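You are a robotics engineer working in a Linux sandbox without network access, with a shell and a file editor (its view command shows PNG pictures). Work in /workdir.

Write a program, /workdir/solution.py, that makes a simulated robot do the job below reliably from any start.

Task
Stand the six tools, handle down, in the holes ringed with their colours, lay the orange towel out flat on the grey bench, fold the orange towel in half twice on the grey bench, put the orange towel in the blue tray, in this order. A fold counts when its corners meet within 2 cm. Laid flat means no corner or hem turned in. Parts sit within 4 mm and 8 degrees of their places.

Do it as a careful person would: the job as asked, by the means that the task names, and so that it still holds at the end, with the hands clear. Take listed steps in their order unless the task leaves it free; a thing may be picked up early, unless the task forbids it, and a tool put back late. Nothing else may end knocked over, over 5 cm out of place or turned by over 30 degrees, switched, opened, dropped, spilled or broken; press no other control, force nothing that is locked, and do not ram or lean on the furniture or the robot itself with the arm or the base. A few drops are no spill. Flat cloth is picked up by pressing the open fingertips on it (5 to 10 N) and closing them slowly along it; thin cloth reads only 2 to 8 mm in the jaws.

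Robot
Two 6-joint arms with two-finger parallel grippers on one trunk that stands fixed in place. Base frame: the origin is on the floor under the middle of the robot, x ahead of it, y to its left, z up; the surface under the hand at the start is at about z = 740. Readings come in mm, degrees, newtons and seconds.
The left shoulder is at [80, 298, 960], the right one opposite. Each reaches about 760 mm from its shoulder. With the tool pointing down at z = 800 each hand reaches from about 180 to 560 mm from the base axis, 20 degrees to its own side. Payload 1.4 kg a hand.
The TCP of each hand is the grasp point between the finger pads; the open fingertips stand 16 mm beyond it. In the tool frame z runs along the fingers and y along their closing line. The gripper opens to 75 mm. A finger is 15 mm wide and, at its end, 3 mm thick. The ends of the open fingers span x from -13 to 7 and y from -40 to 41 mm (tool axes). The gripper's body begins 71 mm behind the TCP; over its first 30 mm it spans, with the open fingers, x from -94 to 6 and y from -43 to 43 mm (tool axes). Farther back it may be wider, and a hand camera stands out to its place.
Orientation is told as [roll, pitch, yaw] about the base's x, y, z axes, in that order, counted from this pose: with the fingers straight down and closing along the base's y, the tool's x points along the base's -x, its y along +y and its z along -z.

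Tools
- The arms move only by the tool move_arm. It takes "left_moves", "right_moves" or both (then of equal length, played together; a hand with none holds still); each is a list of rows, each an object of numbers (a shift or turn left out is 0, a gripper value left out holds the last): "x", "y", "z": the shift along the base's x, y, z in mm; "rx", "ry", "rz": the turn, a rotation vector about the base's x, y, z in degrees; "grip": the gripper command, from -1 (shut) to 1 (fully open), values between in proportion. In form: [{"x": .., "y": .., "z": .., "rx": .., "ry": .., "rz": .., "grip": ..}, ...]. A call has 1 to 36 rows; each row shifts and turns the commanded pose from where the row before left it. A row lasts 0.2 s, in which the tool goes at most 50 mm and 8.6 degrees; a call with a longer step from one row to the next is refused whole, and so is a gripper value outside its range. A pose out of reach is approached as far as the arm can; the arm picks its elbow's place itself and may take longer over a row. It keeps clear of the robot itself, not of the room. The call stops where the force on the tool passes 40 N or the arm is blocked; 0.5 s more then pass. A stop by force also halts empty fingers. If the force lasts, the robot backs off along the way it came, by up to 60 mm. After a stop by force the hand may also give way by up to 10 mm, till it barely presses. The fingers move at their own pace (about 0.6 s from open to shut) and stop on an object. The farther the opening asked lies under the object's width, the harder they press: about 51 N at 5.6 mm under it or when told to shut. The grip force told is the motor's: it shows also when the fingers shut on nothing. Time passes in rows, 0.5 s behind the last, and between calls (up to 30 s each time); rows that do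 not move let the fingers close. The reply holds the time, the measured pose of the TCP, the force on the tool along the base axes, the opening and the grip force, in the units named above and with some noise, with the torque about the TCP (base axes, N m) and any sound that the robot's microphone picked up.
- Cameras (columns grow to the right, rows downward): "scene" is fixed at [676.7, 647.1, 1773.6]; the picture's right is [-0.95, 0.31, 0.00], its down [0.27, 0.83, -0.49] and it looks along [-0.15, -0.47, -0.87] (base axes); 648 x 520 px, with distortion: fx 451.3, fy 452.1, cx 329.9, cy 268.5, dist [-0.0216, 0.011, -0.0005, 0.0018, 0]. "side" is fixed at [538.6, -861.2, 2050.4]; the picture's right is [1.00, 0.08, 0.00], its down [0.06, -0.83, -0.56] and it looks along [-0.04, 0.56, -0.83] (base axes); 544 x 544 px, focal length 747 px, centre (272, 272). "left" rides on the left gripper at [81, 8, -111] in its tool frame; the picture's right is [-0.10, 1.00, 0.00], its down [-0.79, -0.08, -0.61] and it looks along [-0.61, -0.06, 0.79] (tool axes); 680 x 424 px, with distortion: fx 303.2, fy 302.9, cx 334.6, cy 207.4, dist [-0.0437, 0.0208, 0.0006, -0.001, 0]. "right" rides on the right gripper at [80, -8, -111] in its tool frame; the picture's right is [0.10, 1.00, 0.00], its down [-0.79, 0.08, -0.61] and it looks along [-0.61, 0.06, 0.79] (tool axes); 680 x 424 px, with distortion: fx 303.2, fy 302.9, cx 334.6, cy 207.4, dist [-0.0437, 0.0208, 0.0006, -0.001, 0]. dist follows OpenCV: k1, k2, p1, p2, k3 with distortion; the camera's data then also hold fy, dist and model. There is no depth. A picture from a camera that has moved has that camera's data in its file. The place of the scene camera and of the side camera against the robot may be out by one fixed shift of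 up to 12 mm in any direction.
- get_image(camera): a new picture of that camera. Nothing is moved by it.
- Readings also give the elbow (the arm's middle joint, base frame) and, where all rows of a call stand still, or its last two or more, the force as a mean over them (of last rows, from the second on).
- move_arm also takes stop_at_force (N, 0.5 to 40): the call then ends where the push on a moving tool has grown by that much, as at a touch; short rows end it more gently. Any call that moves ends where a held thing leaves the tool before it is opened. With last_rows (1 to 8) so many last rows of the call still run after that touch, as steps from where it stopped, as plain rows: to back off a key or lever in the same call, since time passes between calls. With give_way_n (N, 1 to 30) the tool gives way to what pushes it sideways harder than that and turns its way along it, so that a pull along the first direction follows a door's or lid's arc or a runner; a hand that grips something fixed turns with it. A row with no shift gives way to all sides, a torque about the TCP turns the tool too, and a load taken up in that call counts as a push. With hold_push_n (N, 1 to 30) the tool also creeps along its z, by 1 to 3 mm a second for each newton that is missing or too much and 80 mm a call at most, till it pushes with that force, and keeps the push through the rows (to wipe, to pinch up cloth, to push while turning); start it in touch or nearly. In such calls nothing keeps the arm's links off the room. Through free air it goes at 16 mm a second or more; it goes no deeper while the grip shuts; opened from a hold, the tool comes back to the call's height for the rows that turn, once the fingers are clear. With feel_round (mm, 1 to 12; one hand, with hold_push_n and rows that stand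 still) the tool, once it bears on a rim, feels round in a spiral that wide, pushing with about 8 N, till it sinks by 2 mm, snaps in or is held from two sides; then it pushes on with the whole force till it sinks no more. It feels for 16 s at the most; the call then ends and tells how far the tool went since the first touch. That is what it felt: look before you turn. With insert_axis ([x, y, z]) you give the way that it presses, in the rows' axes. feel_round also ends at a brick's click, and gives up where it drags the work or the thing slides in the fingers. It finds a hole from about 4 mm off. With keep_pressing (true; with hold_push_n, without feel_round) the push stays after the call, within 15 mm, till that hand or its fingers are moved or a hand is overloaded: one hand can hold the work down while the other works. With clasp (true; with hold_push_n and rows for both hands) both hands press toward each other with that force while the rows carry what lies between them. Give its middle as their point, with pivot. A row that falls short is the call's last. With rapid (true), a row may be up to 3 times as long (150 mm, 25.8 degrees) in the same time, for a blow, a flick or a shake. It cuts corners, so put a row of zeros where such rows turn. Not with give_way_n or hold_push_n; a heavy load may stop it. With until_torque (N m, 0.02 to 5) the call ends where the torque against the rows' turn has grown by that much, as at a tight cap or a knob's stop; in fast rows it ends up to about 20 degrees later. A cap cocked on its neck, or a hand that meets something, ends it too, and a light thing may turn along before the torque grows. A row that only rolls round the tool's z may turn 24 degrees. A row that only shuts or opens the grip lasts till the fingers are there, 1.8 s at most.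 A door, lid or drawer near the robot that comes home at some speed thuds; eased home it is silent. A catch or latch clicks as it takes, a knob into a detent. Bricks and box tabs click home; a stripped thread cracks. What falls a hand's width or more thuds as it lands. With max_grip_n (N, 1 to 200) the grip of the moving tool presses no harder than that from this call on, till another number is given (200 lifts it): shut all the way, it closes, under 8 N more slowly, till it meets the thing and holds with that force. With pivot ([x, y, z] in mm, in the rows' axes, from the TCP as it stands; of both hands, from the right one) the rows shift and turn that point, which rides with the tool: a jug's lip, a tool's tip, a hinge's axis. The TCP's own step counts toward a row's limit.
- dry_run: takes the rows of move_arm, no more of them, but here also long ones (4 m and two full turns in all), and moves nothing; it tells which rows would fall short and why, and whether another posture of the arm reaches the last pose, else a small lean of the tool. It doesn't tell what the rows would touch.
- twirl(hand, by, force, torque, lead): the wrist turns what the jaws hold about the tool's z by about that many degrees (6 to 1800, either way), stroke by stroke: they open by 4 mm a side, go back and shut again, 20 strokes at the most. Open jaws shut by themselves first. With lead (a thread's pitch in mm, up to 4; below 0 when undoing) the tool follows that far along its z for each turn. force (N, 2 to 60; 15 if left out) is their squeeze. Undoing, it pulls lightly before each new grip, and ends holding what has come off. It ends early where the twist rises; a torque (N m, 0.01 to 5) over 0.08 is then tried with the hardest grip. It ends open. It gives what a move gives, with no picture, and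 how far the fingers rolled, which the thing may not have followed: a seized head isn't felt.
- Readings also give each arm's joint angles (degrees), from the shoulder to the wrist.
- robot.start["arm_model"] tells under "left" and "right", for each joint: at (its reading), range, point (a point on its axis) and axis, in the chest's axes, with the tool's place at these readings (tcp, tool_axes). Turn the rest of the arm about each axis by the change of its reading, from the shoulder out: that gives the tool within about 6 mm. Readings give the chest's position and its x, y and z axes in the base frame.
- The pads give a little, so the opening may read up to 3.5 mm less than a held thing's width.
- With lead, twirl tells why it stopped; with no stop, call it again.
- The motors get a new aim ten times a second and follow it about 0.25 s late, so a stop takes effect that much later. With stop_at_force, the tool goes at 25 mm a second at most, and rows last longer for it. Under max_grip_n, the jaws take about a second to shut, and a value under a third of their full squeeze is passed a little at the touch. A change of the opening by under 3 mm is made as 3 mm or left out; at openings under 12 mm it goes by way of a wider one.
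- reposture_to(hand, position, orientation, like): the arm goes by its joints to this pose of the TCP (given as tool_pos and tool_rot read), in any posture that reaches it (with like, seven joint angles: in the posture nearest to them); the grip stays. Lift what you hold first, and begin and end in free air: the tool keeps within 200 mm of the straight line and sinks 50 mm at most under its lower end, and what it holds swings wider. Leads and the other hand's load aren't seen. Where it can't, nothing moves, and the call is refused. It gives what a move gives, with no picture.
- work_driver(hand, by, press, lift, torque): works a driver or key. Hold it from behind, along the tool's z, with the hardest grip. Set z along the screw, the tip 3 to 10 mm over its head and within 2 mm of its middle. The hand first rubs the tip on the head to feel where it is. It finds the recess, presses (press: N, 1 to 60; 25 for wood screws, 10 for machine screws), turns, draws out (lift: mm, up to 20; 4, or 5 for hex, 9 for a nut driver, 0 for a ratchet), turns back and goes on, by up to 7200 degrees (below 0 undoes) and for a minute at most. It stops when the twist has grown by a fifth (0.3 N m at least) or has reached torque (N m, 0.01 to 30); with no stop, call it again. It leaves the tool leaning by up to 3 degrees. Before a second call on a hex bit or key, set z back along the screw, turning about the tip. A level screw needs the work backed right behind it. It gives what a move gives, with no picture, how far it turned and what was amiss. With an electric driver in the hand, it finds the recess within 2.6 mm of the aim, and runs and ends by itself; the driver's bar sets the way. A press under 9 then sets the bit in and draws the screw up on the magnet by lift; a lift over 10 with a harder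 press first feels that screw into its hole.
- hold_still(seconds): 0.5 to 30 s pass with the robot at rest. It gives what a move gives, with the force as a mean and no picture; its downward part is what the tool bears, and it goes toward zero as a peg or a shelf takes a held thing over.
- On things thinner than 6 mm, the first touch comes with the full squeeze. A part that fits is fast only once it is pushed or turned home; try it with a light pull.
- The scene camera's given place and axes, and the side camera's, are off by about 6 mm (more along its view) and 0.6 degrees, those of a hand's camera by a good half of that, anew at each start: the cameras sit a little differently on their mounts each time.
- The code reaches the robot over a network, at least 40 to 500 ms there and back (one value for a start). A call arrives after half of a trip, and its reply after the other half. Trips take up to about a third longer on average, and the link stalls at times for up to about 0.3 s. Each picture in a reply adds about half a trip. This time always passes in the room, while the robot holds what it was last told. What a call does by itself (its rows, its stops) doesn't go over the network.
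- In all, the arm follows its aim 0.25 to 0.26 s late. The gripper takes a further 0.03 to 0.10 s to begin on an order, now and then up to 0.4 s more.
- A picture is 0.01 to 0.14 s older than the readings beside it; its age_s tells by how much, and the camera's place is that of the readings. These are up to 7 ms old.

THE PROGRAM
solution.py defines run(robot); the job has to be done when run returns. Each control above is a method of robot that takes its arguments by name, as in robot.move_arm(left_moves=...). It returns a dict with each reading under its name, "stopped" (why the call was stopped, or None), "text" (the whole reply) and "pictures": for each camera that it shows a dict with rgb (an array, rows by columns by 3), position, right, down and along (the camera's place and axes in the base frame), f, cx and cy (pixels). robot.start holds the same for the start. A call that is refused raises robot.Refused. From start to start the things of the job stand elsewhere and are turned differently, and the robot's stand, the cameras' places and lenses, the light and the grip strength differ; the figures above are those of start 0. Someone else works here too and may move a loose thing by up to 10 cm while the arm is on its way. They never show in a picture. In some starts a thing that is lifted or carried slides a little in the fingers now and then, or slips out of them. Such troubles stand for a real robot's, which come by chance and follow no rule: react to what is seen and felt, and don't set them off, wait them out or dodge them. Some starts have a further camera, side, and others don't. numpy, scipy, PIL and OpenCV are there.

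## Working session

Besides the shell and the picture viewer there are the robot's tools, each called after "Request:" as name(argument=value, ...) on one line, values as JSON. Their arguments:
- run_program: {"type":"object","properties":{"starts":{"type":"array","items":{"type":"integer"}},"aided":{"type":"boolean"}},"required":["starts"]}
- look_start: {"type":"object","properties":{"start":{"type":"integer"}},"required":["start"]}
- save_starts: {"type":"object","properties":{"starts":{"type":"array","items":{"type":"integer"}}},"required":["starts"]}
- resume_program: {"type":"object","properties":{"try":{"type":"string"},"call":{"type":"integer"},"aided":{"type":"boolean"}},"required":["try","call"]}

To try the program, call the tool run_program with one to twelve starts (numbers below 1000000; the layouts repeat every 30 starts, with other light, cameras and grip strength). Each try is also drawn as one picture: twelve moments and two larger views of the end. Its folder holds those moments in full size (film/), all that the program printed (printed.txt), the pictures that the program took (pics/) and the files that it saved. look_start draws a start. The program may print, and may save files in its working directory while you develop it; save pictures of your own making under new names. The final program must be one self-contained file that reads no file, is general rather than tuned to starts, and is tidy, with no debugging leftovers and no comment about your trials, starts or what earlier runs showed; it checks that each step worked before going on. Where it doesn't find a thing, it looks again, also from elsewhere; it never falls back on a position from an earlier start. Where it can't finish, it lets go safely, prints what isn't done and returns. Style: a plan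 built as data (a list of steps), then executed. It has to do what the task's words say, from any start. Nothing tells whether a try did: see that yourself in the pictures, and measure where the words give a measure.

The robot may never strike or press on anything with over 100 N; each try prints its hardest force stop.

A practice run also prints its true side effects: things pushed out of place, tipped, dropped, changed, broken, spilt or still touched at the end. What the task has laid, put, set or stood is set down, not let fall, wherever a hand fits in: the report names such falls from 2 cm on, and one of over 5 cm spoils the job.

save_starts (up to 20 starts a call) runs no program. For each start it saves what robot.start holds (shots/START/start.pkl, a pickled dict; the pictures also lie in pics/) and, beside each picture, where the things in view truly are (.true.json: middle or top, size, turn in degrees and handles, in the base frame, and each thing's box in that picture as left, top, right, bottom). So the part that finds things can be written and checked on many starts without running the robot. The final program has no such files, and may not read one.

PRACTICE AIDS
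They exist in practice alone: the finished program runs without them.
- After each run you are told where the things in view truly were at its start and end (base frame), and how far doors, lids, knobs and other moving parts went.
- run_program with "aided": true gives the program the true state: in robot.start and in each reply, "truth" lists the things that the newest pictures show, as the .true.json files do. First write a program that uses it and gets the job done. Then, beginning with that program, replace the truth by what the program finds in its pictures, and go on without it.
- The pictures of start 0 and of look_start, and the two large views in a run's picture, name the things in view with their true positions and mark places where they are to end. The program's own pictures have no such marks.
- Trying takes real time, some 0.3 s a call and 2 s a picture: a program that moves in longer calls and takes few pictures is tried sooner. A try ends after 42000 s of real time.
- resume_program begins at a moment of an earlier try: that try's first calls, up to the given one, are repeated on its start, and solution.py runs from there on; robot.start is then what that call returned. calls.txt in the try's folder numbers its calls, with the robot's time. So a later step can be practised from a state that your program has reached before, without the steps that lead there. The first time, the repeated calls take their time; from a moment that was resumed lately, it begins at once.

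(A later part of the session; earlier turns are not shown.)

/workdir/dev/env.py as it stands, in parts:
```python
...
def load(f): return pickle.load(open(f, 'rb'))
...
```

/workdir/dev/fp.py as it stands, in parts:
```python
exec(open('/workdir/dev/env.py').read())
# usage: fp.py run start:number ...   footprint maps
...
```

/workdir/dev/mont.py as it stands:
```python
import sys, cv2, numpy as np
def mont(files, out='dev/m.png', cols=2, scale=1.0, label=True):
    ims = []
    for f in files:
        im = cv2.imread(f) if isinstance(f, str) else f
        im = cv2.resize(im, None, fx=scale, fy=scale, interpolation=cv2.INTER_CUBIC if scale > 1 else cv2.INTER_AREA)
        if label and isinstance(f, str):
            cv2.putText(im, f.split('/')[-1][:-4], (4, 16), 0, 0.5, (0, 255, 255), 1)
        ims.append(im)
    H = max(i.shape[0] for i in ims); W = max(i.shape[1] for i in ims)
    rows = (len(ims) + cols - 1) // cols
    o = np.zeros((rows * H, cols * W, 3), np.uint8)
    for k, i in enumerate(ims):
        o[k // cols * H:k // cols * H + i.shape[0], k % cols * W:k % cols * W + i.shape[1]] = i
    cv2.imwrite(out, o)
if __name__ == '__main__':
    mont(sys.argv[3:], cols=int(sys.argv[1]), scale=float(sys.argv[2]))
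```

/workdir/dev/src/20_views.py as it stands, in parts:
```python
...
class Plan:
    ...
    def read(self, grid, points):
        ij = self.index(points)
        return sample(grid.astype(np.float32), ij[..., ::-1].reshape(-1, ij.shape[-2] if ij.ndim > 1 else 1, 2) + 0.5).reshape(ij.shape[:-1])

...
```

View /workdir/dev/m.png

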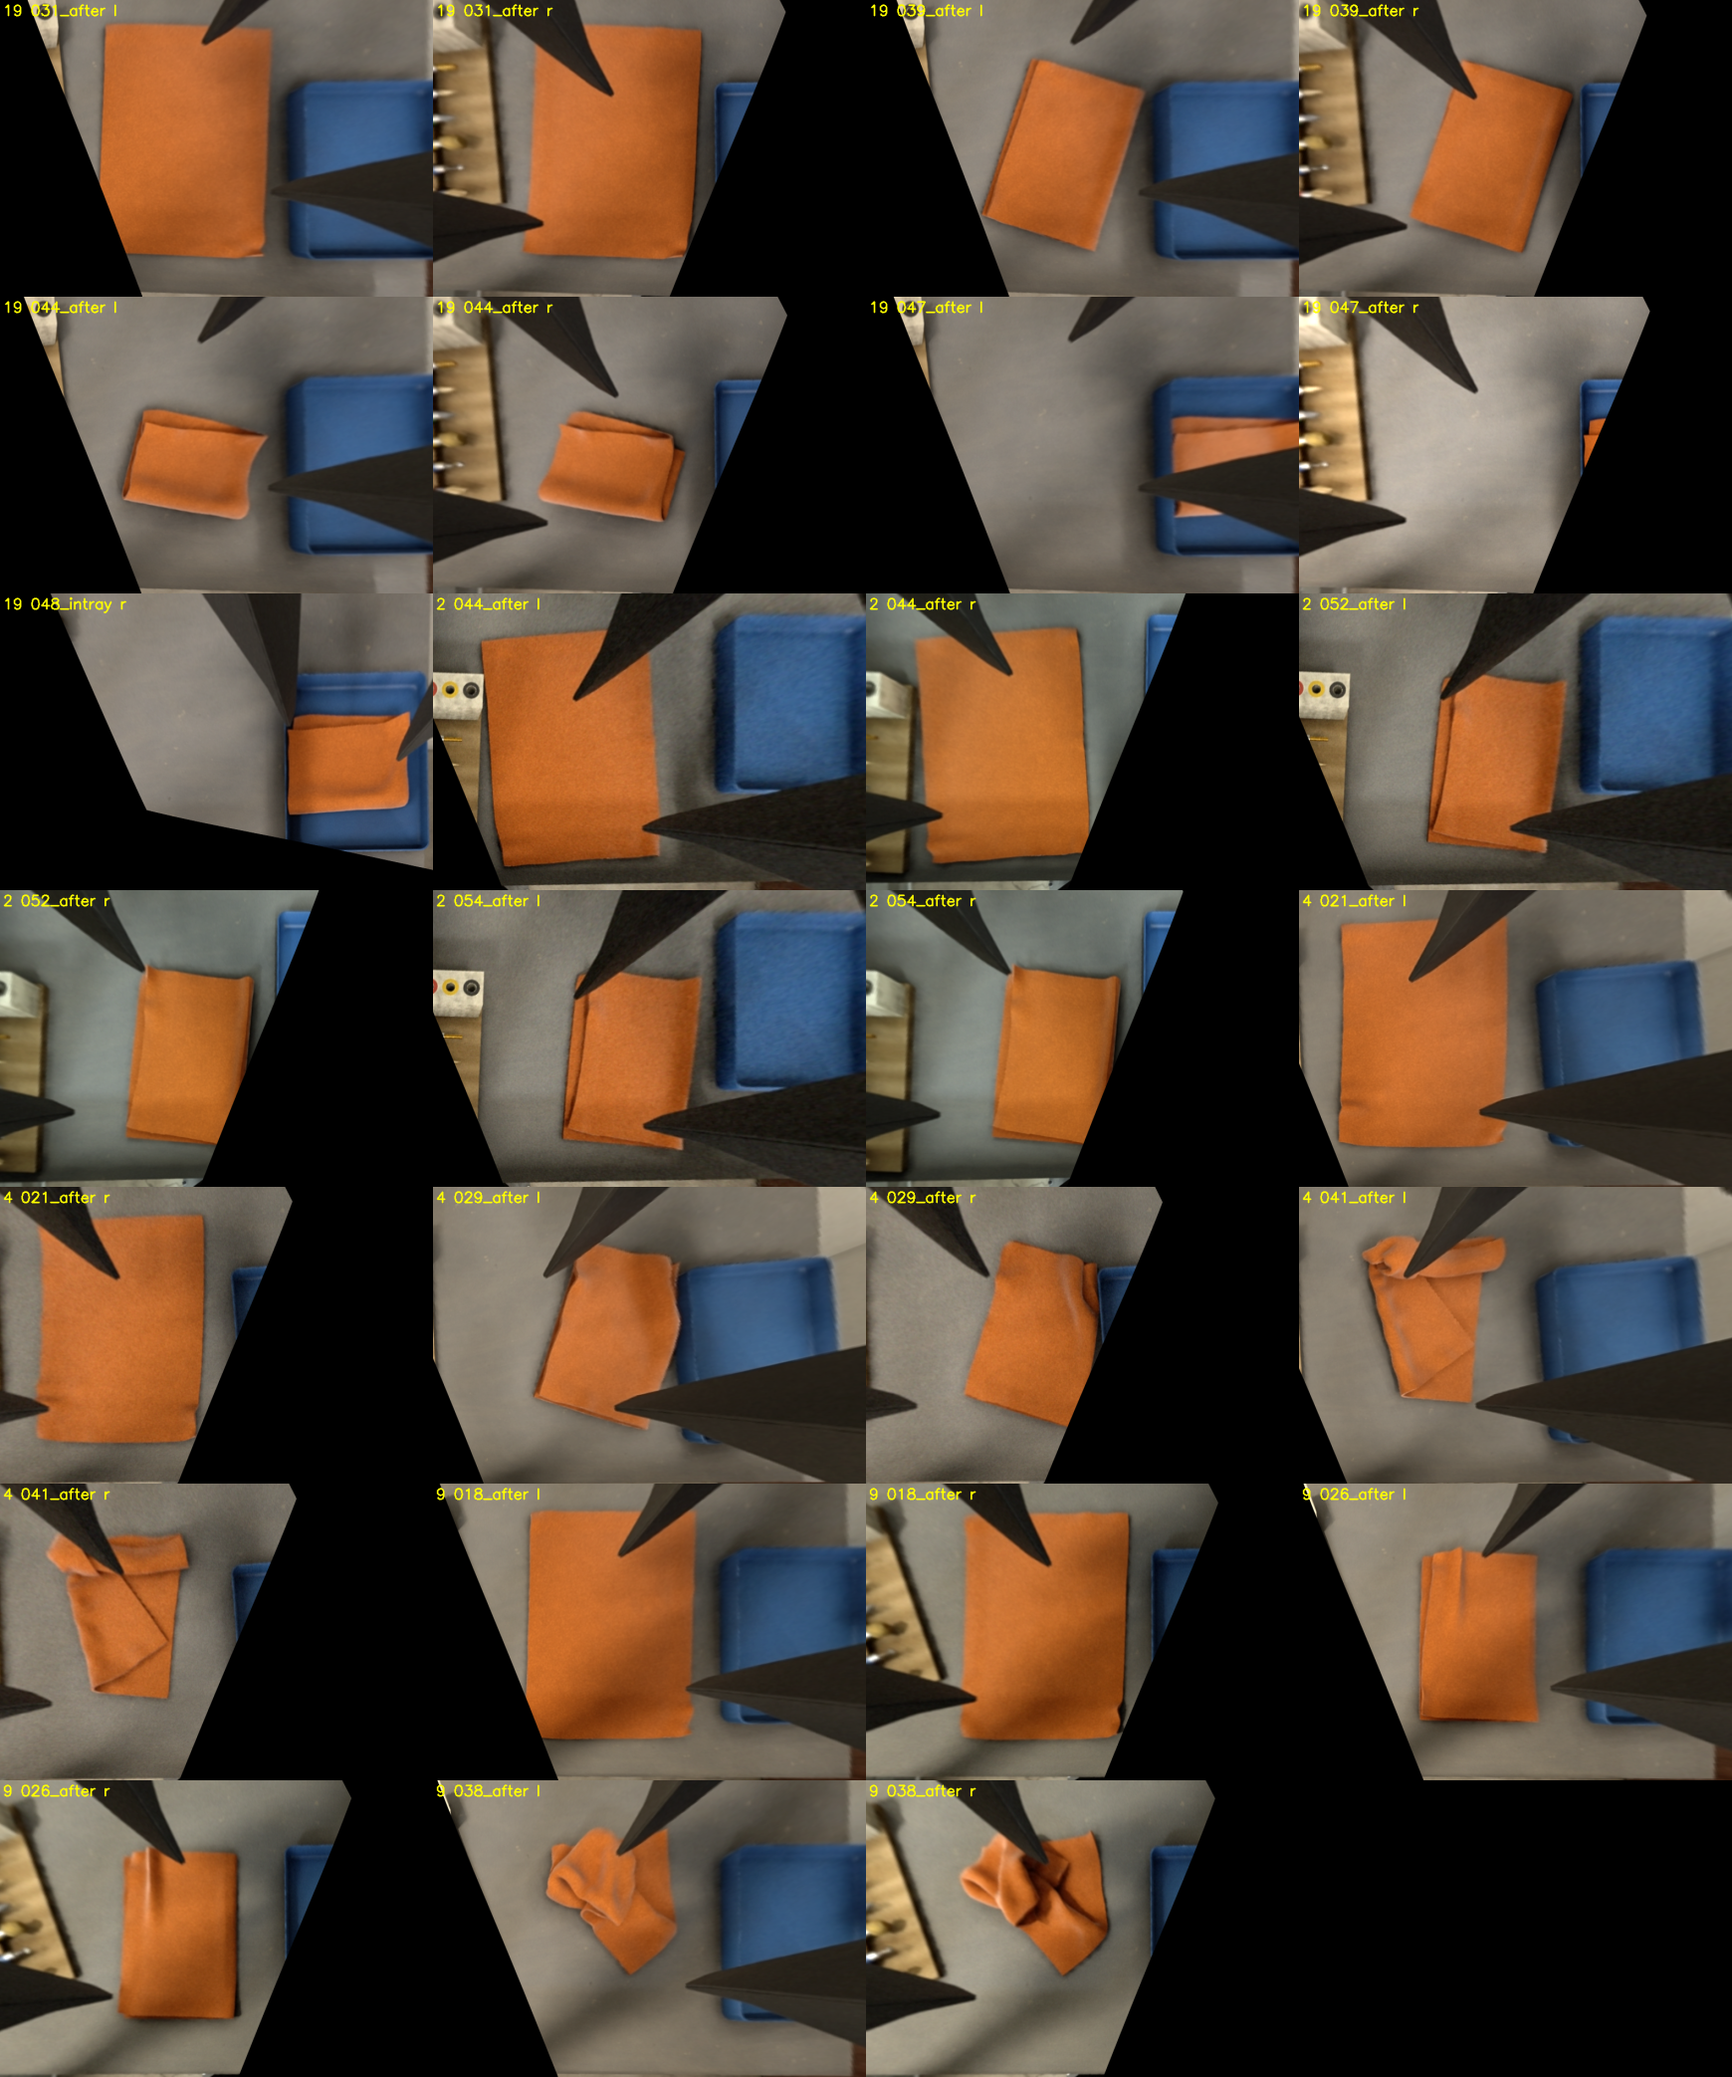

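```bash
cd /workdir; python3 dev/top.py 052 'over<toward' left 6 0.55; python3 dev/v.py 052 0 3 5 6 7 10 11 18 | grep -v pinch/ | cut -c1-900
```

```text
20
0: tray |0.28 R2:3/f0.29/w3.5 trail404 L0:4/f0.06/w3.5 S470>461 flaps L3:7/f0.11/w4.1 A2(74,52 w295 z7 74%) A3(116,78 w293 z17 68%) |0.69 L0:26/f0.80/w3.8 R1:4/f0.07/w5.2 A3(86,103 w292 z17 72%) A2(87,107 w291 z15 72%) |0.72 L3:5/f0.13/w6.1 R2:5/f0.19/w4.1 T3(378,427 w296 z6 95%) T6(427,341 w287 z6 94%) T4(379,372 w294 z7 86%) T3(411,426 w298 z7 97%) <DONE #191 t451 0.99 754.0 [298. 498. 399. 409. 499. 286.]>
3: tray |0.3 R2:8/f0.11/w3.2 trail386 L0:40/f0.17/w4.8 S470>460 flaps L3:11/f0.12/w3.8 A3(68,70 w294 z13 75%) A2(73,55 w293 z14 75%) |0.76 L0:6/f0.03/w4.8 R1:6/f0.14/w5.0 T3(413,399 w293 z3 94%) T4(386,380 w296 z3 86%) T6(413,399 w296 z3 92%) T3(414,401 w295 z3 92%) T6(411,407 w297 z3 93%) |0.99 L0:6/f0.10/w3.8 R1:34/f0.32/w4.6 A2(105,121 w291 z17 71%) A3(114,139 w274 z36 67%) |0.67 L3:5/f0.11/w6.4 R2:9/f0.12/w4.0 A3(135,117 w294 z15 68%) A2(131,115 w294 z15 68%) |0.68 L0:6/f0.10/w4.0 R1:7/f0.09/w4.4 A2(78,108 w291 z11 75%) A3(93,127 w291 z12 72%) |0.72 !it does not come to lie flat! <NOT #264 t613 0.72 773.0 [273. 347. 183. 168. 318. 292.]>
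5: tray |0.28 R2:13/f0.08/w3.4 trail417 L0:16/f0.08/w3.8 S470>464 flaps L3:18/f0.12/w3.8 A2(41,42 w296 z11 80%) A3(60,68 w296 z11 75%) |0.75 L0:7/f0.07/w3.6 R1:12/f0.08/w3.8 T6(432,403 w296 z6 97%) T4(428,393 w296 z3 95%) T3(431,419 w296 z3 99%) <DONE #159 t334 1.0 756.0 [282. 503. 407. 404. 493. 296.]>
    |0.43 R2:13/f0.09/w4.1 trail371 L0:16/f0.09/w3.8 S470>459 flaps R1:9/f0.13/w4.6 A2(42,42 w293 z12 79%) A3(74,52 w293 z13 76%) |0.76 !it does not come to lie flat! <NOT #269 t574 0.76 772.0 [290. 401. 261. 295. 405. 294.]>
6: |0.3 R2:2/f0.09/w2.9 trail389 L0:18/f0.21/w5.2 S470>459 flaps L3:4/f0.10/w4.6 A2(73,54 w294 z9 75%) A3(81,80 w295 z9 72%) |0.72 L0:3/f0.08/w3.8 R1:1/f0.06/w3.6 T6(418,394 w296 z9 96%) T3(420,393 w298 z3 97%) T4(422,391 w293 z3 96%) T3(425,394 w294 z3 96%) T4(422,392 w294 z3 96%) T6(422,352 w292 z3 94%) |0.98 L0:2/f0.05/w4.2 R2:114/f0.80/w4.2 A3(222,267 w100 z12 28%) A2(232,264 w95 z13 28%) |0.31 R3:54/f0.09/w9.0 trail238 L1:114/f0.80/w6.7 S285>273 S380>302 trail234 R2:120/f0.80/w8.4 S285>254 trail232 L1:121/f0.10/w2.5 S285>278 S380>357 trail307 R3:50/f0.80/w7.3 S380>362 S470>384 !the towel does not hang out!
    |0.23 !it does not come to lie flat! <NOT #288 t606 0.23 805.0 [ 34.  75. 110.  42.  77.  36.]>
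7: tray |0.3 R2:3/f0.08/w3.4 trail384 L0:7/f0.19/w3.6 S470>458 flaps L3:8/f0.09/w3.8 A2(73,38 w296 z8 77%) A3(93,72 w297 z8 72%) |0.72 L0:6/f0.06/w4.9 R1:5/f0.09/w4.0 T3(418,414 w294 z3 97%) T4(406,397 w296 z4 94%) T6(410,425 w296 z3 96%) |0.97 L0:7/f0.12/w3.8 R1:3/f0.14/w4.2 T3(415,409 w295 z3 97%) <DONE #180 t371 0.99 752.0 [287. 502. 401. 402. 490. 295.]>
    |0.37 R3:63/f0.10/w4.5 trail218 REPLY {'left hand out of reach, approached as far as the arm can': "row 2 ( L2:55/f0.03/w3.6 REPLY {'left hand out of reach, approached as far as the arm can': "row 21  !the arms were stopped: left hand out of reach!
    REPLY {'right hand out of reach, approached as far as the arm can': 'row 14 |0.38 R0:7/f0.10/w3.8 trail366 L2:5/f0.09/w3.4 S470>455 flaps REPLY {'stopped': 'stopped in row 5 (right hand): the force on the tool pas R3:11/f0.11/w4.9 A2(65,61 w293 z3 75%) A3(71,88 w286 z3 73%) REPLY {'left hand out of reach, approached as far as the arm can': 'row 12  |0.74 !it does not come to lie flat!
    REPLY {'right hand out of reach, approached as far as the arm can': 'row 17 <NOT #314 t655 0.74 771.0 [287. 408. 263. 276. 380. 289.]>
10: tray |0.3 R2:6/f0.10/w3.4 trail367 L0:41/f0.80/w4.8 S470>445 flaps L3:8/f0.11/w4.1 A2(54,52 w287 z21 75%) A3(77,105 w286 z21 69%) |0.69 L0:8/f0.07/w3.6 R1:16/f0.29/w4.8 T6(365,371 w296 z10 90%) T3(366,301 w288 z10 80%) T4(288,319 w293 z10 73%) T6(357,374 w296 z10 88%) T4(291,330 w294 z10 75%) T3(363,312 w291 z11 80%) |0.83 L0:9/f0.12/w3.6 R1:13/f0.06/w5.0 T4(299,331 w293 z10 75%) T6(378,396 w296 z10 92%) T3(372,330 w295 z10 83%) T6(384,394 w297 z10 93%) T4(298,334 w292 z10 76%) T3(377,318 w295 z10 84%) |0.87 L0:8/f0.09/w3.6 R1:28/f0.80/w4.5 A3(91,108 w297 z3 72%) A2(95,99 w297 z3 69%) |0.71 L3:8/f0.08/w4.3 R2:13/f0.06/w4.5 A3(78,81 w293 z9 76%)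 A2(65,70 w295 z9 78%) |0.8 !it does not come to lie flat! <NOT #289 t622 0.8 760.0 [295. 375. 242. 238. 386. 295.]>
11: tray |0.28 R2:29/f0.20/w3.1 trail404 L0:15/f0.01/w4.2 REPLY {'stopped': 'stopped in row 6 (left hand): the held thing left the to !the towel is not in the left hand!
    |0.4 R3:41/f0.17/w4.7 trail281 L1:78/f0.23/w4.2 S380>351 trail259 R2:22/f0.16/w3.6 S380>375 S470>453 flaps L3:47/f0.32/w6.5 A3(137,120 w286 z9 53%) A2(99,97 w294 z9 64%) |0.66 L0:13/f0.07/w3.4 R1:21/f0.06/w5.5 T4(310,354 w287 z20 80%) T3(408,409 w296 z3 97%) T6(358,373 w296 z3 91%) T4(306,363 w278 z33 80%) T6(407,407 w298 z3 96%) |0.98 L0:8/f0.11/w4.2 R1:22/f0.15/w4.4 T3(400,360 w297 z3 93%) T6(413,360 w298 z3 95%) T4(414,377 w298 z3 96%) T4(409,375 w297 z3 96%) T3(395,403 w299 z3 95%) T6(403,348 w299 z3 91%) |0.94 !it does not come to lie flat! <NOT #266 t577 0.94 772.0 [286. 484. 407. 355. 476. 299.]>
18: tray |0.3 R2:17/f0.11/w3.1 trail399 L0:8/f0.07/w3.5 S470>464 flaps L3:5/f0.12/w4.2 A2(38,86 w245 z3 76%) A3(58,108 w265 z3 76%) |0.76 L0:8/f0.06/w3.5 R1:21/f0.80/w4.4 A2(130,139 w285 z15 62%) A3(128,150 w266 z25 63%) |0.63 L3:6/f0.09/w4.2 R2:17/f0.15/w3.5 T6(398,386 w296 z8 92%) T3(364,406 w296 z8 90%) T4(407,387 w296 z7 94%) T6(410,383 w297 z6 94%) T4(412,394 w298 z7 94%) T3(388,393 w297 z5 91%) |0.95 L3:8/f0.09/w4.0 R2:4/f0.06/w3.5 T6(424,419 w298 z6 97%) <DONE #235 t483 0.99 753.0 [298. 508. 406. 408. 494. 287.]>
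    |0.38 R0:96/f0.12/w4.4 trail227 L1:123/f0.15/w4.4 S380>313 trail312 R0:13/f0.11/w3.3 S380>374 S470>423 flaps REPLY {'left hand out of reach, approached as far as the arm can': 'row 21  L1:8/f0.15/w4.2 REPLY {'left hand out of reach, approached as far as the arm can': 'row 3 ( !the arms were stopped: left hand out of reach!
    |0.3 !it does not come to lie flat! <NOT #347 t705 0.3 786.0 [270. 266.  43.  47. 296. 286.]>
```

View /workdir/dev/m.png

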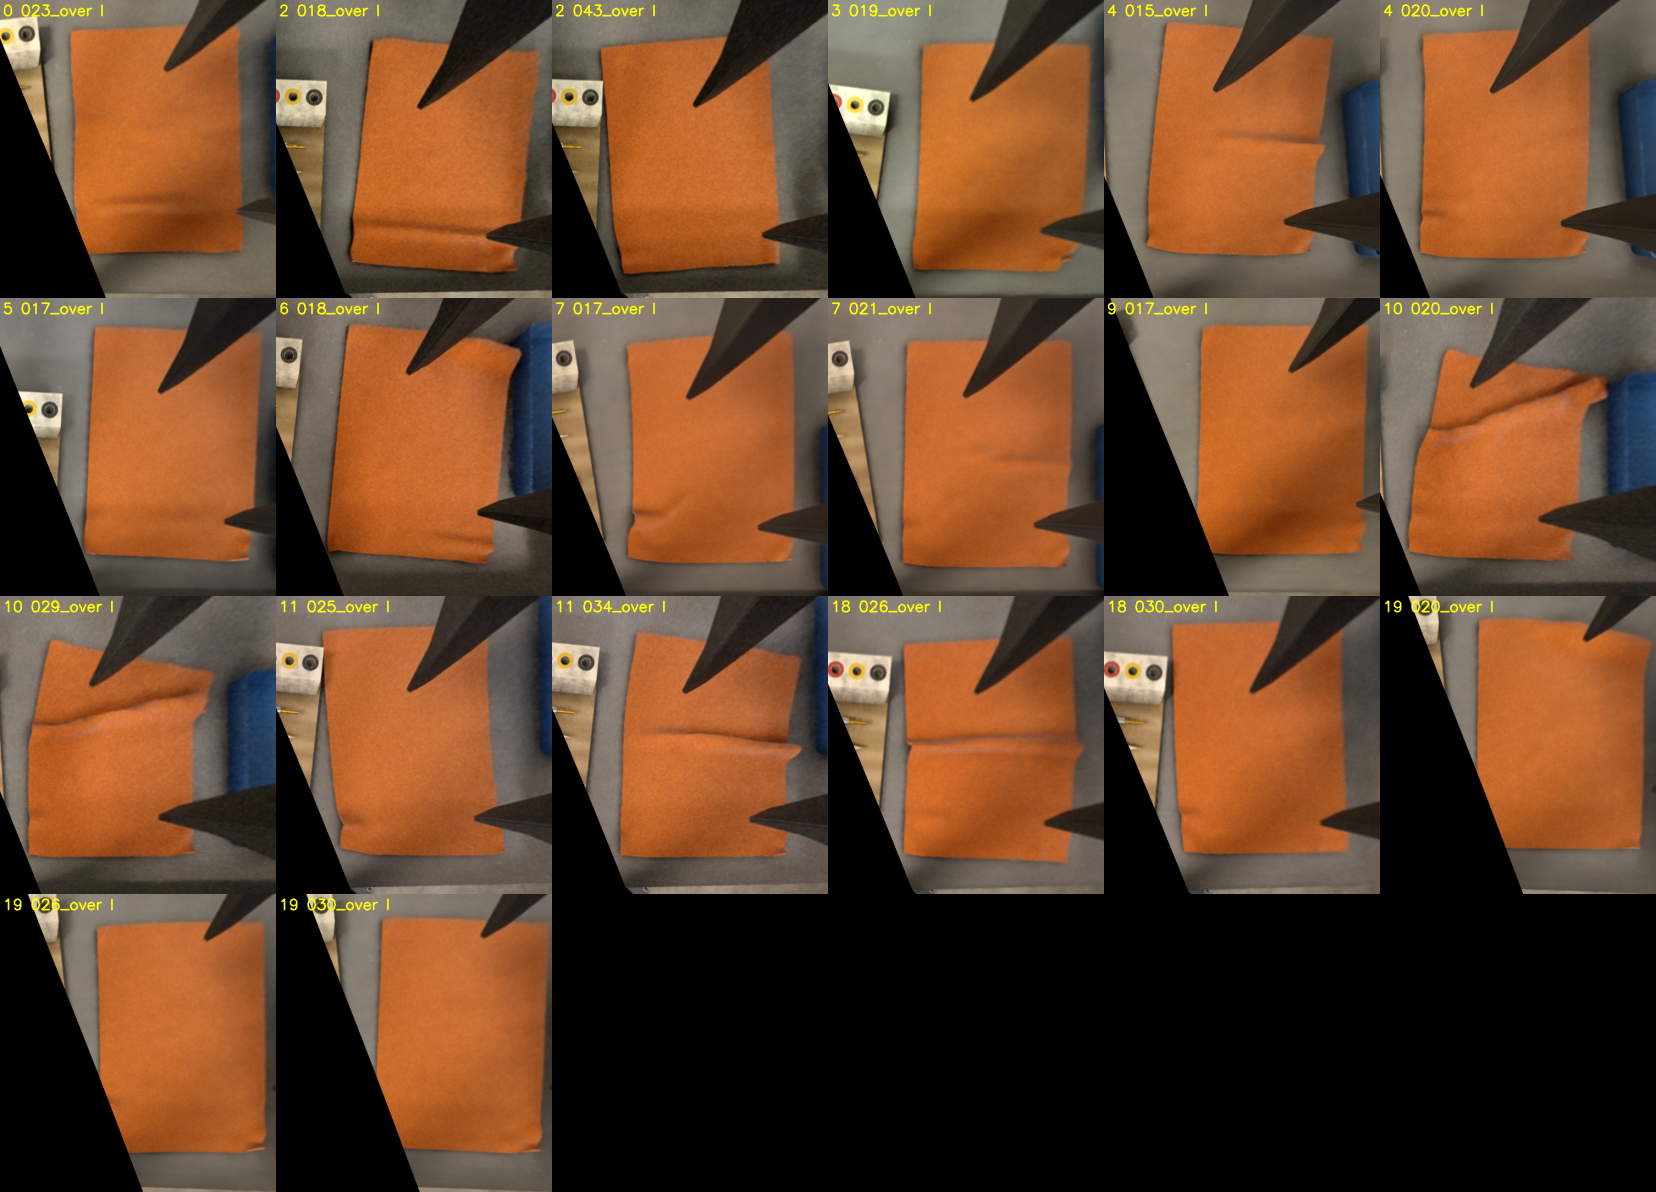

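```bash
cd /workdir; for s in 5 7 18; do echo == $s; grep -B2 -A1 REPLY runs/052_start$s/log.txt | cut -c1-620 | head -40; done; tail -5 runs/052_start7/calls.txt | cut -c1-300
```

```text
== 5
 396.0 #183   apex right 2.4 [[551.0, -37.0], [251.0, -62.0]] [[-6.0, 3.0], [-2.0, -22.0]] [  8. 104.  72.   0.] 0.74 lack [1.3 0.9] creased 0.0 | [[266,-166,918],[530,-177,932],[552,-15,743],[258,-62,743]] 0.47
 396.0 #183    carry {'l': '5/30/26/19 6/7/12/9 6/4/26/10', 'r': '6/20/30/16 6/12/22/9 6/12/21/10'}
 399.9 #184   REPLY {'right hand out of reach, approached as far as the arm can': 'row 10 (row 10: the arm would meet the other arm; short by 9.0 mm and 1.0 degrees)'}
 399.9 #184 TROUBLE the arms were stopped: right hand out of reach, approached as far as the arm can | [[289,-152,865],[549,-153,876],[551,-14,743],[258,-62,743]] 0.49
== 7
 408.8 #192   landed [405.   24.5 740. ] | [[262,-149,941],[530,-157,960],[570,24,743],[275,24,743]] 0.51
 408.8 #192    carry {'l': '-1/30/33/14', 'r': '0/20/8/14'}
 410.1 #193   REPLY {'left hand out of reach, approached as far as the arm can': 'row 3 (row 3: the arm would meet the other arm; short by 7.0 mm and 1.0 degrees)'}
 410.1 #193 TROUBLE the arms were stopped: left hand out of reach, approached as far as the arm can | [[259,-170,973],[524,-184,1004],[571,16,743],[275,20,743]] 0.55
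--
 471.6 #224    travel 70 0 45.46 63.46
 477.2 #226   tip left [ 458. -108.  740.] -149.79 0.8 seen [ 466. -108.  740.] -151.37 0.03 | [[316,-36,743],[392,-65,743],[412,-120,759],[240,-245,824]] 0.3
 483.5 #230   REPLY {'left hand out of reach, approached as far as the arm can': "row 2 (row 2: the arm can't take that pose from this posture; short by 24.0 mm and 2.0 degrees)"}
 485.1 #231   low [ 2.  -2.2 12.8] [ 5.5 -4.9 -0.5]
--
 488.8 #232    carry {'l': '-61/22/19/79'}
 490.1 #233    carry {'l': '-40/16/13/35 -20/16/28/57 0/7/7/100 0/24/22/140 0/32/7/159', 'r': '-32/1/18/35 -16/0/13/57 0/8/15/100 0/15/11/140 0/32/23/163'}
 495.6 #234   REPLY {'left hand out of reach, approached as far as the arm can': "row 21 (row 21: the arm can't take that pose from this posture; short by 19.0 mm and 3.0 degrees)"}
 495.6 #234 TROUBLE the arms were stopped: left hand out of reach, approached as far as the arm can | [[438,-66,777],[496,123,961],[518,-60,821],[545,-233,948]] 0.27
--
 502.1 #236    carry {'l': '-1/7/10/68', 'r': '0/11/21/118'}
 504.1 #237    travel 70 0 37.17 55.17
 507.7 #238   REPLY {'right hand out of reach, approached as far as the arm can': 'row 14 (row 14: joint 4 at its end (1 is at the shoulder); short by 15.0 mm and 1.0 degrees)'}
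 507.7 #242    tray rs [ 352.2 -372.4] 0.26 [  0. 256. 224. 232.] 0.98
--
 589.5 #280    travel 70 0 42.32 60.32
 594.2 #282   tip right [478.  64. 740.] -173.28 0.05 seen [478.  66. 740.] -167.25 0.11 | [[350,-174,756],[383,-97,751],[279,220,825],[485,57,752]] 0.51
 599.3 #285   REPLY {'stopped': 'stopped in row 5 (right hand): the force on the tool passed its limit at 40 N (the readings are from after the stop); the commanded pose is now the measured one'}
 602.5 #287   low [-4.4 -2.1  1. ] [5.1 5.3 1.6]
--
 640.3 #300    carry {'l': '-70/29/34/48', 'r': '70/16/23/47'}
 642.3 #301    travel 70 0 27.22 45.22
 645.4 #302   REPLY {'left hand out of reach, approached as far as the arm can': 'row 12 (row 12: joint 4 at its end (1 is at the shoulder); short by 14.0 mm and 1.0 degrees)'}
 645.4 #306    tray rs [ 352.2 -372.4] 0.2 [0. 0. 0. 0.] 0.0
--
 650.6 #309 TROUBLE it does not come to lie flat | [[333,-249,743],[316,37,743],[590,68,771],[595,-221,764]] 0.74
 650.6 #309    travel 70 0 108.84 126.84
 655.7 #310   REPLY {'right hand out of reach, approached as far as the arm can': 'row 17 (row 17: joint 4 at its end (1 is at the shoulder); short by 8.0 mm and 1.0 degrees)'}
 655.7 #314 NOT DONE lay the towel flat open 0.74 top 771.0 pairs [287. 408. 263. 276. 380. 289.] by height [[0, 0, 743], [-17, 286, 743], [262, 28, 764], [257, 317, 771]] tray ([353.0, -373.0, 755.0], -91.0)
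== 18
 515.3 #247   hang | [[268,35,749],[559,4,760],[544,33,1132],[270,59,1143]] 0.09
 515.3 #247    carry {'l': '0/29/14/59 -1/29/19/49 0/21/21/11 0/22/31/12', 'r': '0/54/26/57 -1/52/33/49 0/36/31/12 0/20/19/12'}
 519.6 #248   REPLY {'left hand out of reach, approached as far as the arm can': 'row 17 (row 17: the arm would meet the other arm; short by 14.0 mm and 1.0 degrees)', 'right hand out of reach, approached as far as the arm can': 'row 17 (row 17: the arm would meet the other arm; short by 9.0 mm and 1.0 degrees)'}
 519.6 #248 TROUBLE the arms were stopped: left hand out of reach, approached as far as the arm can | [[274,25,746],[572,14,743],[542,-177,951],[266,-144,965]] 0.5
--
 661.1 #322    carry {'l': '1/0/32/117'}
 662.9 #323    travel 70 50 0.0 3.39
 667.9 #324   REPLY {'left hand out of reach, approached as far as the arm can': 'row 21 (row 21: the arm would meet the other arm; short by 5.0 mm and 0.0 degrees)'}
 667.9 #325   tip left [ 470. -166.  740.] 144.49 0.09 seen [ 464. -160.  740.] 153.66 0.15 | [[276,-216,810],[464,-152,752],[301,114,743],[270,68,742]] 0.52
--
 686.8 #333   hang 3.3 3.1 | [[547,-222,1165],[530,38,1173],[525,42,761],[553,-245,776]] 0.07
 686.8 #333    carry {'l': '-60/56/34/100 -59/48/24/105 -59/40/6/101 -60/40/13/101 -59/40/25/91 -59/24/11/71 -59/15/9/55 -59/15/9/52', 'r': '70/40/8/94 70/40/9/98 70/40/10/94 70/40/14/93 70/32/12/85 70/24/17/65 70/15/19/53 70/7/10/48'}
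 689.2 #334   REPLY {'left hand out of reach, approached as far as the arm can': 'row 3 (row 3: joint 4 at its end (1 is at the shoulder); short by 7.0 mm and 0.0 degrees)'}
 689.2 #334 TROUBLE the arms were stopped: left hand out of reach, approached as far as the arm can | [[403,-219,1178],[401,40,1190],[365,43,779],[339,-201,799]] 0.11
310 655.7 s move_arm
311 655.9 s get_image
312 656.2 s get_image
313 656.5 s get_image
314 656.8 s get_image
```

```bash
cd /workdir; cat > dev/z2.py <<'E'
exec(open('/workdir/dev/env.py').read())
import glob
ims=[]
for s in (3,4,6,7,10,11,18,19,2):
    fs=sorted(glob.glob(f'/workdir/runs/052_start{s}/d[0-9]*.pkl'))
    for k,f in enumerate(fs):
        if k>3 and f.endswith('_tip.pkl') and fs[k-1].endswith('_tip.pkl') and 'toward' in fs[k-3]:
            v=load(f)[0]
            im=cv2.rotate(v.rgb[...,::-1].copy(),cv2.ROTATE_180)[130:424,170:510]
            im=np.ascontiguousarray(np.clip(im*1.25,0,255).astype(np.uint8))
            cv2.putText(im,'%d %s'%(s,os.path.basename(f)[1:4]),(5,28),0,0.9,(0,255,255),2)
            ims.append(im)
mont(ims,'/workdir/dev/m.png',4,1.2)
E
python3 dev/z2.py; cat dev/env.py; cat dev/v.py
```

```text
import glob, sys
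sys.path.insert(0, '/workdir/dev')
for _f in sorted(glob.glob('/workdir/dev/src/[0-9]*.py')) + ['/workdir/dev/devlib.py']:
    exec(compile(open(_f).read(), _f, 'exec'))
ALIAS()
from mont import mont
def LOG(*a): print(*[round(float(x), 2) if isinstance(x, (float, np.floating)) else x for x in a])
def SAVE(name, image): pass
def DUMP(name, thing): pass
def load(f): return pickle.load(open(f, 'rb'))
import json
def picture_of(f):
    p = json.load(open(f[:-4] + '.json')); p['rgb'] = cv2.imread(f)[..., ::-1].copy(); return p
class Replay:
    "gives the pictures of a run in their order"
    def __init__(self, run):
        self.start = load('/workdir/shots/%s/start.pkl' % run.split('start')[1])
        self.files = [f for f in sorted(glob.glob('/workdir/runs/%s/pics/*.png' % run)) if not os.path.basename(f).startswith('000')]
    def get_image(self, camera):
        f = self.files.pop(0); assert camera in os.path.basename(f), (f, camera)
        return {'pictures': {camera: picture_of(f)}}
def survey_views(run, n=14):
    r = Replay(run); rig = Rig(r); views = []
    while len(views) < n:
        name = os.path.basename(r.files[0])[:-4].split('_')[-1]
        if name == 'right' and len(views) > 4 and views[-1].name == 'left': break
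        views.append(rig.look(name))
    return rig, views
class Fake:
    "a robot that goes exactly where it is told"
    Refused = Exception
    def __init__(self, scene): self.scene = scene
def fake(scene):
    rig = scene.rig
    def play(aims, grips=None, rest=0, **k):
        for a in aims:
            a.aim = aims[a][-1]; a.q = a.aim.copy()
            if grips and a in grips: a.width = max(grips[a][-1], 4)
        return True
    rig.play = play
    for a in rig.arms.values(): a.aims = lambda track: track
import sys,re,glob,numpy as np
run=sys.argv[1]
dirs=sorted(glob.glob(f'/workdir/runs/{run}_start*'),key=lambda d:int(d.split('start')[-1]))
if len(sys.argv)>2: dirs=[f'/workdir/runs/{run}_start{s}' for s in sys.argv[2:]]
num=lambda s:[float(x) for x in re.findall(r'-?\d+\.?\d*',s)]
for d in dirs:
    out=[]; last=None; wp=np.zeros(2)
    for l in open(d+'/log.txt'):
        m=re.match(r'\s*([\d.]+) #(\d+)\s+(\S+)(.*)',l)
        if not m: continue
        t,n,key,rest=m.groups(); head,_,c=rest.partition('|'); c=num(c); C=np.array(c[:12]).reshape(4,3) if len(c)>=12 else None; v=num(head)
        if key=='workplace': wp=np.array(v[:2])
        if key=='tip':
            p=np.array(num(head.split('seen')[1])); dist=np.linalg.norm(C[:,:2]-p[:2],axis=1) if C is not None else np.zeros(1)
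            last='%s%d:%d/f%.2f'%(head.split()[0][0].upper(),dist.argmin(),dist.min(),p[4])
        if key=='shut': out.append((last or 'pinch')+'/w'+','.join('%.1f'%w for w in v[6::7])); last=None
        if key=='trail': out.append('trail%d'%v[-1])
        if key=='stretch': out.append('S%d>%d'%(v[0],v[1]))
        if key=='flaps': out.append('flaps')
        if key in('AWAY','TOWARD') and C is not None:
            o=C[np.argsort(C[:,0])]; o=o[:2] if key=='AWAY' else o[2:]; o=o[np.argsort(-o[:,1])]
            out.append('%s%d(%d,%d w%d z%d %d%%)'%(key[0],v[0],*(o[:,0]-wp[0]),np.linalg.norm(o[0,:2]-o[1,:2]),o[:,2].max()-740,100*c[12]))
        if key=='SIDE': out.append('Y'+re.sub(r'[ .]+',' ',head.strip()))
        if key=='UNFLAT': out.append('|'+str(re.search(r'open (\S+)',l) and re.search(r'open (\S+)',l)[1]))
        if key=='TROUBLE': out.append('!'+head.strip()[:45]+'!\n   ')
        if key=='REPLY': out.append('REPLY'+head[:70])
        if key=='wall': out.append('tray')
        if key in('NOT','DONE'): out.append('<%s #%s t%d %s>\n   '%(key,n,float(t),re.search(r'open (\S+) top (\S+)',l) and '%s %s %s'%re.search(r'open (\S+) top (\S+) pairs (.*?\])',l).groups()))
    print(d.split('start')[-1]+':',' '.join(out).replace('!\n    <','! <').rstrip())
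```

View /workdir/dev/m.png

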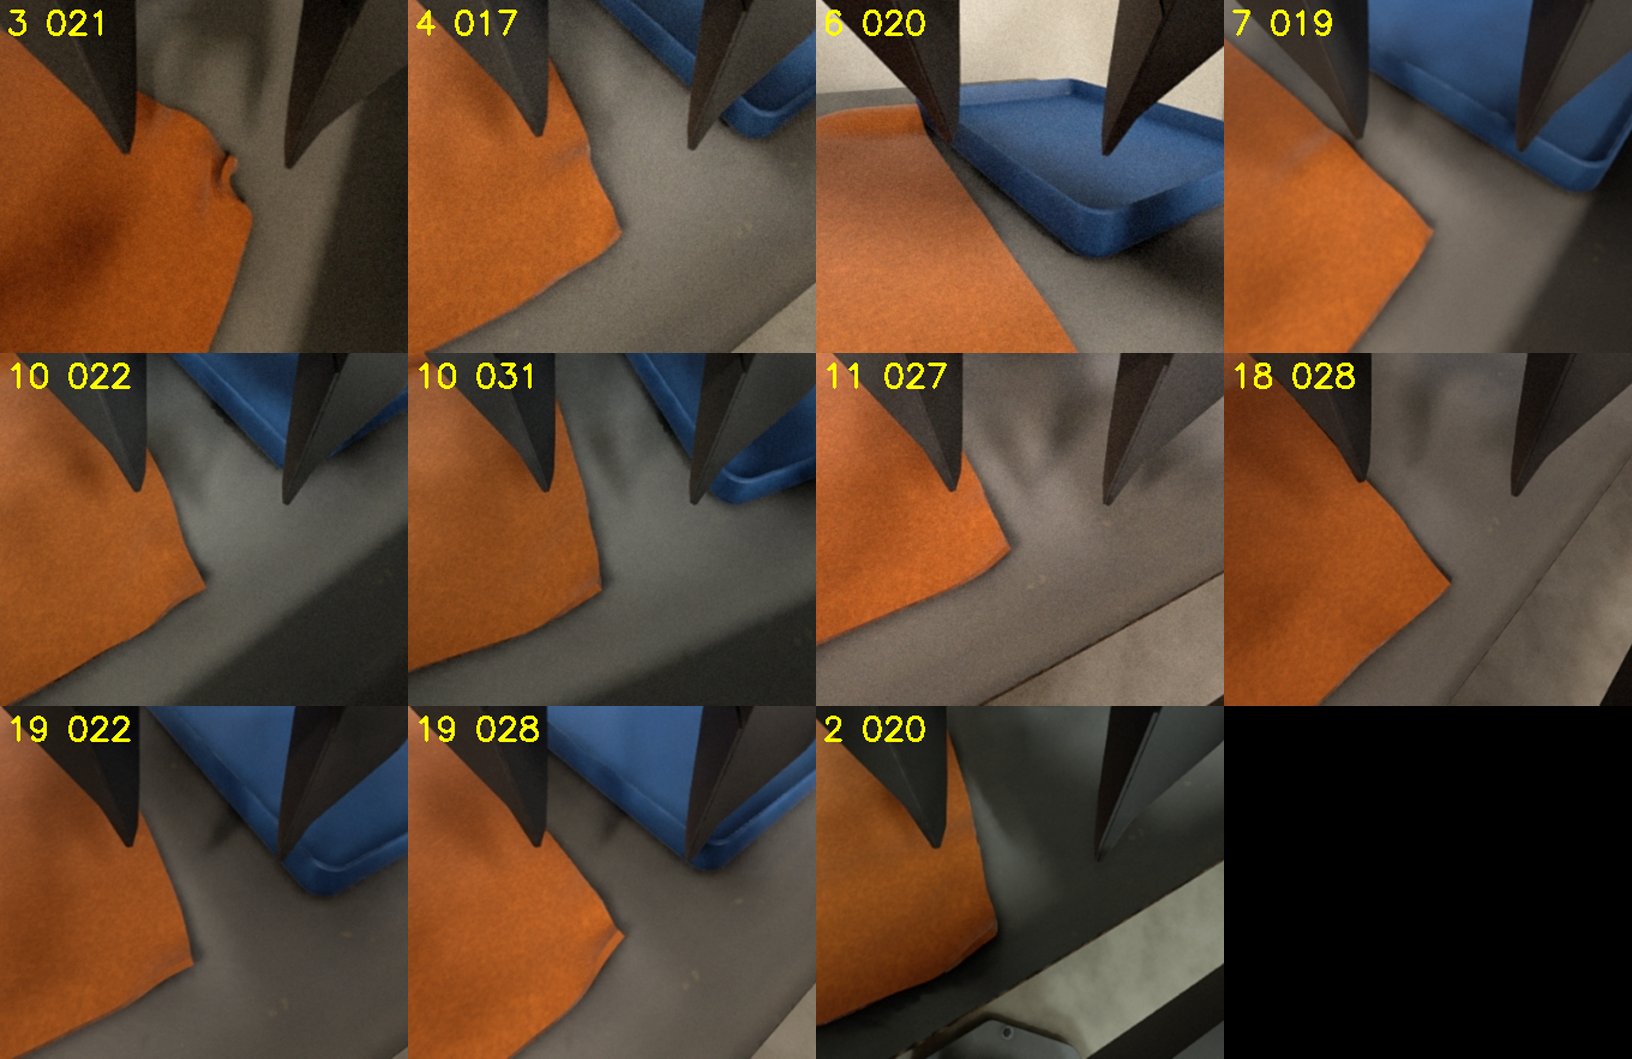

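```bash
cd /workdir; python3 dev/v.py 052 0 5 7 18 | grep pinch/ | cut -c1-700; for s in 0 4 5 18; do echo == $s; grep -E "hang \||landed|SIDE|workplace" runs/052_start$s/log.txt | tail -12 | cut -c1-200; done
```

```text
    pinch/w3.5,4.9 Y0 [231 0, 231 0] [219 229 ] [6 3 ] [-154 141 ] Y8 [177 0, 149 0] [171 146 ] [6 3 ] [-141 154 ] Y7 [186 0, 174 0] [179 171 ] [6 3 ] [-154 143 ] Y7 [190 0, 174 0] [184 171 ] [6 3 ] [-150 147 ] Y8 [194 0, 185 0] [188 182 ] [6 3 ] [-156 142 ] Y7 [202 0, 157 0] [196 155 ] [6 3 ] [-144 151 ] Y8 [187 0, 193 0] [181 190 ] [6 3 ] [-167 131 ] !the far hem does not lie clean! <NOT #252 t599 0.4 773.0 [298. 304. 167. 153. 197. 286.]>
    pinch/w7.0,2.4 Y7 [185 0, 186 0] [187 193 ] [3 3 ] [-151 146 ] Y0 [212 0, 223 0] [212 231 ] [3 3 ] [-163 133 ] Y8 [134 0, 181 0] [138 186 ] [3 3 ] [-147 147 ] REPLY {'right hand out of reach, approached as far as the arm can': 'row 10 !the arms were stopped: right hand out of reac! <NOT #192 t412 0.43 777.0 [279. 269. 119. 184. 226. 297.]>
    pinch/w4.5,4.8 REPLY {'left hand out of reach, approached as far as the arm can': 'row 3 ( !the arms were stopped: left hand out of reach! <NOT #201 t424 0.37 781.0 [290. 283.  50. 204. 262. 291.]>
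    pinch/w3.7,4.4 REPLY {'left hand out of reach, approached as far as the arm can': 'row 17  !the arms were stopped: left hand out of reach! <NOT #256 t532 0.38 779.0 [298. 285.  52. 226. 259. 285.]>
== 0
 527.7 #217   hang | [[254,64,751],[547,29,749],[550,54,1147],[288,74,1158]] 0.09
 530.6 #218   landed [422.   12.8 740. ] | [[273,-13,746],[569,-25,743],[562,-178,1001],[297,-161,1003]] 0.44
 532.7 #220   SIDE 7 [190.0, 174.0] [184. 171.] [6. 3.] [-150.  147.]
 543.9 #224   hang | [[251,49,756],[542,18,750],[548,54,1148],[287,72,1163]] 0.09
 546.8 #225   landed [422.   12.8 740. ] | [[266,-9,746],[564,-15,743],[560,-178,1000],[296,-165,1004]] 0.45
 549.0 #227   SIDE 8 [194.0, 185.0] [188. 182.] [6. 3.] [-156.  142.]
 559.9 #231   hang | [[265,60,748],[560,55,750],[553,60,1154],[287,74,1157]] 0.07
 562.5 #232   landed [422.   12.8 740. ] | [[279,-8,746],[575,-33,743],[563,-177,996],[296,-159,1001]] 0.45
 564.6 #234   SIDE 7 [202.0, 157.0] [196. 155.] [6. 3.] [-144.  151.]
 575.7 #238   hang | [[247,63,760],[538,20,751],[549,53,1151],[285,75,1166]] 0.09
 578.3 #239   landed [422.   12.8 740. ] | [[256,-18,746],[553,-4,743],[558,-178,996],[297,-162,1001]] 0.46
 580.4 #241   SIDE 8 [187.0, 193.0] [181. 190.] [6. 3.] [-167.  131.]
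== 4
 376.9 #165 workplace [262.   22.3] 225.29 -189.72
 415.9 #182   hang | [[286,104,1133],[542,116,1138],[604,91,788],[311,100,757]] 0.1
 420.6 #183   landed [422.   84.3 740. ] | [[282,-102,938],[548,-95,953],[605,45,743],[314,86,743]] 0.48
 423.1 #185   SIDE 0 [184.0, 155.0] [166. 135.] [3. 3.] [-104.  192.]
 429.4 #186   hang | [[288,112,1130],[543,123,1127],[598,104,775],[304,104,756]] 0.1
 432.0 #187   landed [422.   84.3 740. ] | [[285,-122,978],[551,-112,997],[645,-40,744],[363,56,743]] 0.38
 434.2 #189   SIDE 7 [190.0, 98.0] [182.  85.] [3. 4.] [-59. 222.]
 440.8 #190   hang | [[289,111,1137],[545,122,1131],[600,95,782],[305,114,760]] 0.11
 443.5 #191   landed [422.   84.3 740. ] | [[288,-124,978],[552,-115,1000],[642,-46,743],[359,47,743]] 0.36
 445.8 #193   SIDE 8 [174.0, 84.0] [173.  80.] [3. 3.] [-63. 220.]
 469.3 #209 workplace [262.   23.6] 225.29 -188.36
 667.4 #294 workplace [262.   21.8] 225.29 -190.21
== 5
 328.1 #154 workplace [245.  -57.9] 120.14 -271.34
 365.5 #169   hang | [[259,75,1150],[512,62,1139],[522,86,743],[230,51,757]] 0.09
 368.1 #170   landed [405.  10. 740.] | [[271,-161,992],[530,-169,1002],[551,-7,743],[254,-13,743]] 0.43
 370.1 #172   SIDE 7 [185.0, 186.0] [187. 193.] [3. 3.] [-151.  146.]
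 376.2 #173   hang | [[259,67,1155],[512,59,1146],[524,65,746],[229,49,760]] 0.09
 380.4 #174   landed [405.  10. 740.] | [[269,-146,956],[528,-148,960],[535,71,743],[239,49,743]] 0.55
 382.8 #176   SIDE 0 [212.0, 223.0] [212. 231.] [3. 3.] [-163.  133.]
 388.8 #177   hang | [[259,71,1157],[510,62,1149],[523,67,749],[228,56,762]] 0.09
 391.3 #178   landed [405.  10. 740.] | [[272,-165,990],[531,-168,1009],[551,-13,743],[258,-62,743]] 0.4
 393.2 #180   SIDE 8 [134.0, 181.0] [138. 186.] [3. 3.] [-147.  147.]
 417.0 #197 workplace [245.  -57.9] 120.14 -258.65
 570.4 #264 workplace [245.  -57.9] 120.14 -259.84
== 18
  60.2 #34 workplace [253.9 -53.5] 124.54 -198.47
  80.3 #47 workplace [253.9 -53.5] 124.54 -271.5
 210.9 #110 workplace [253.9 -53.5] 124.54 -271.25
 287.1 #146 workplace [253.9 -53.5] 124.54 -273.16
 422.5 #201 workplace [253.9 -53.5] 124.54 -282.61
 479.5 #230 workplace [253.9 -53.5] 124.54 -283.54
 515.3 #247   hang | [[268,35,749],[559,4,760],[544,33,1132],[270,59,1143]] 0.09
 536.2 #261 workplace [253.9 -53.5] 124.54 -281.1
 701.8 #342 workplace [253.9 -53.5] 124.54 -281.03
```

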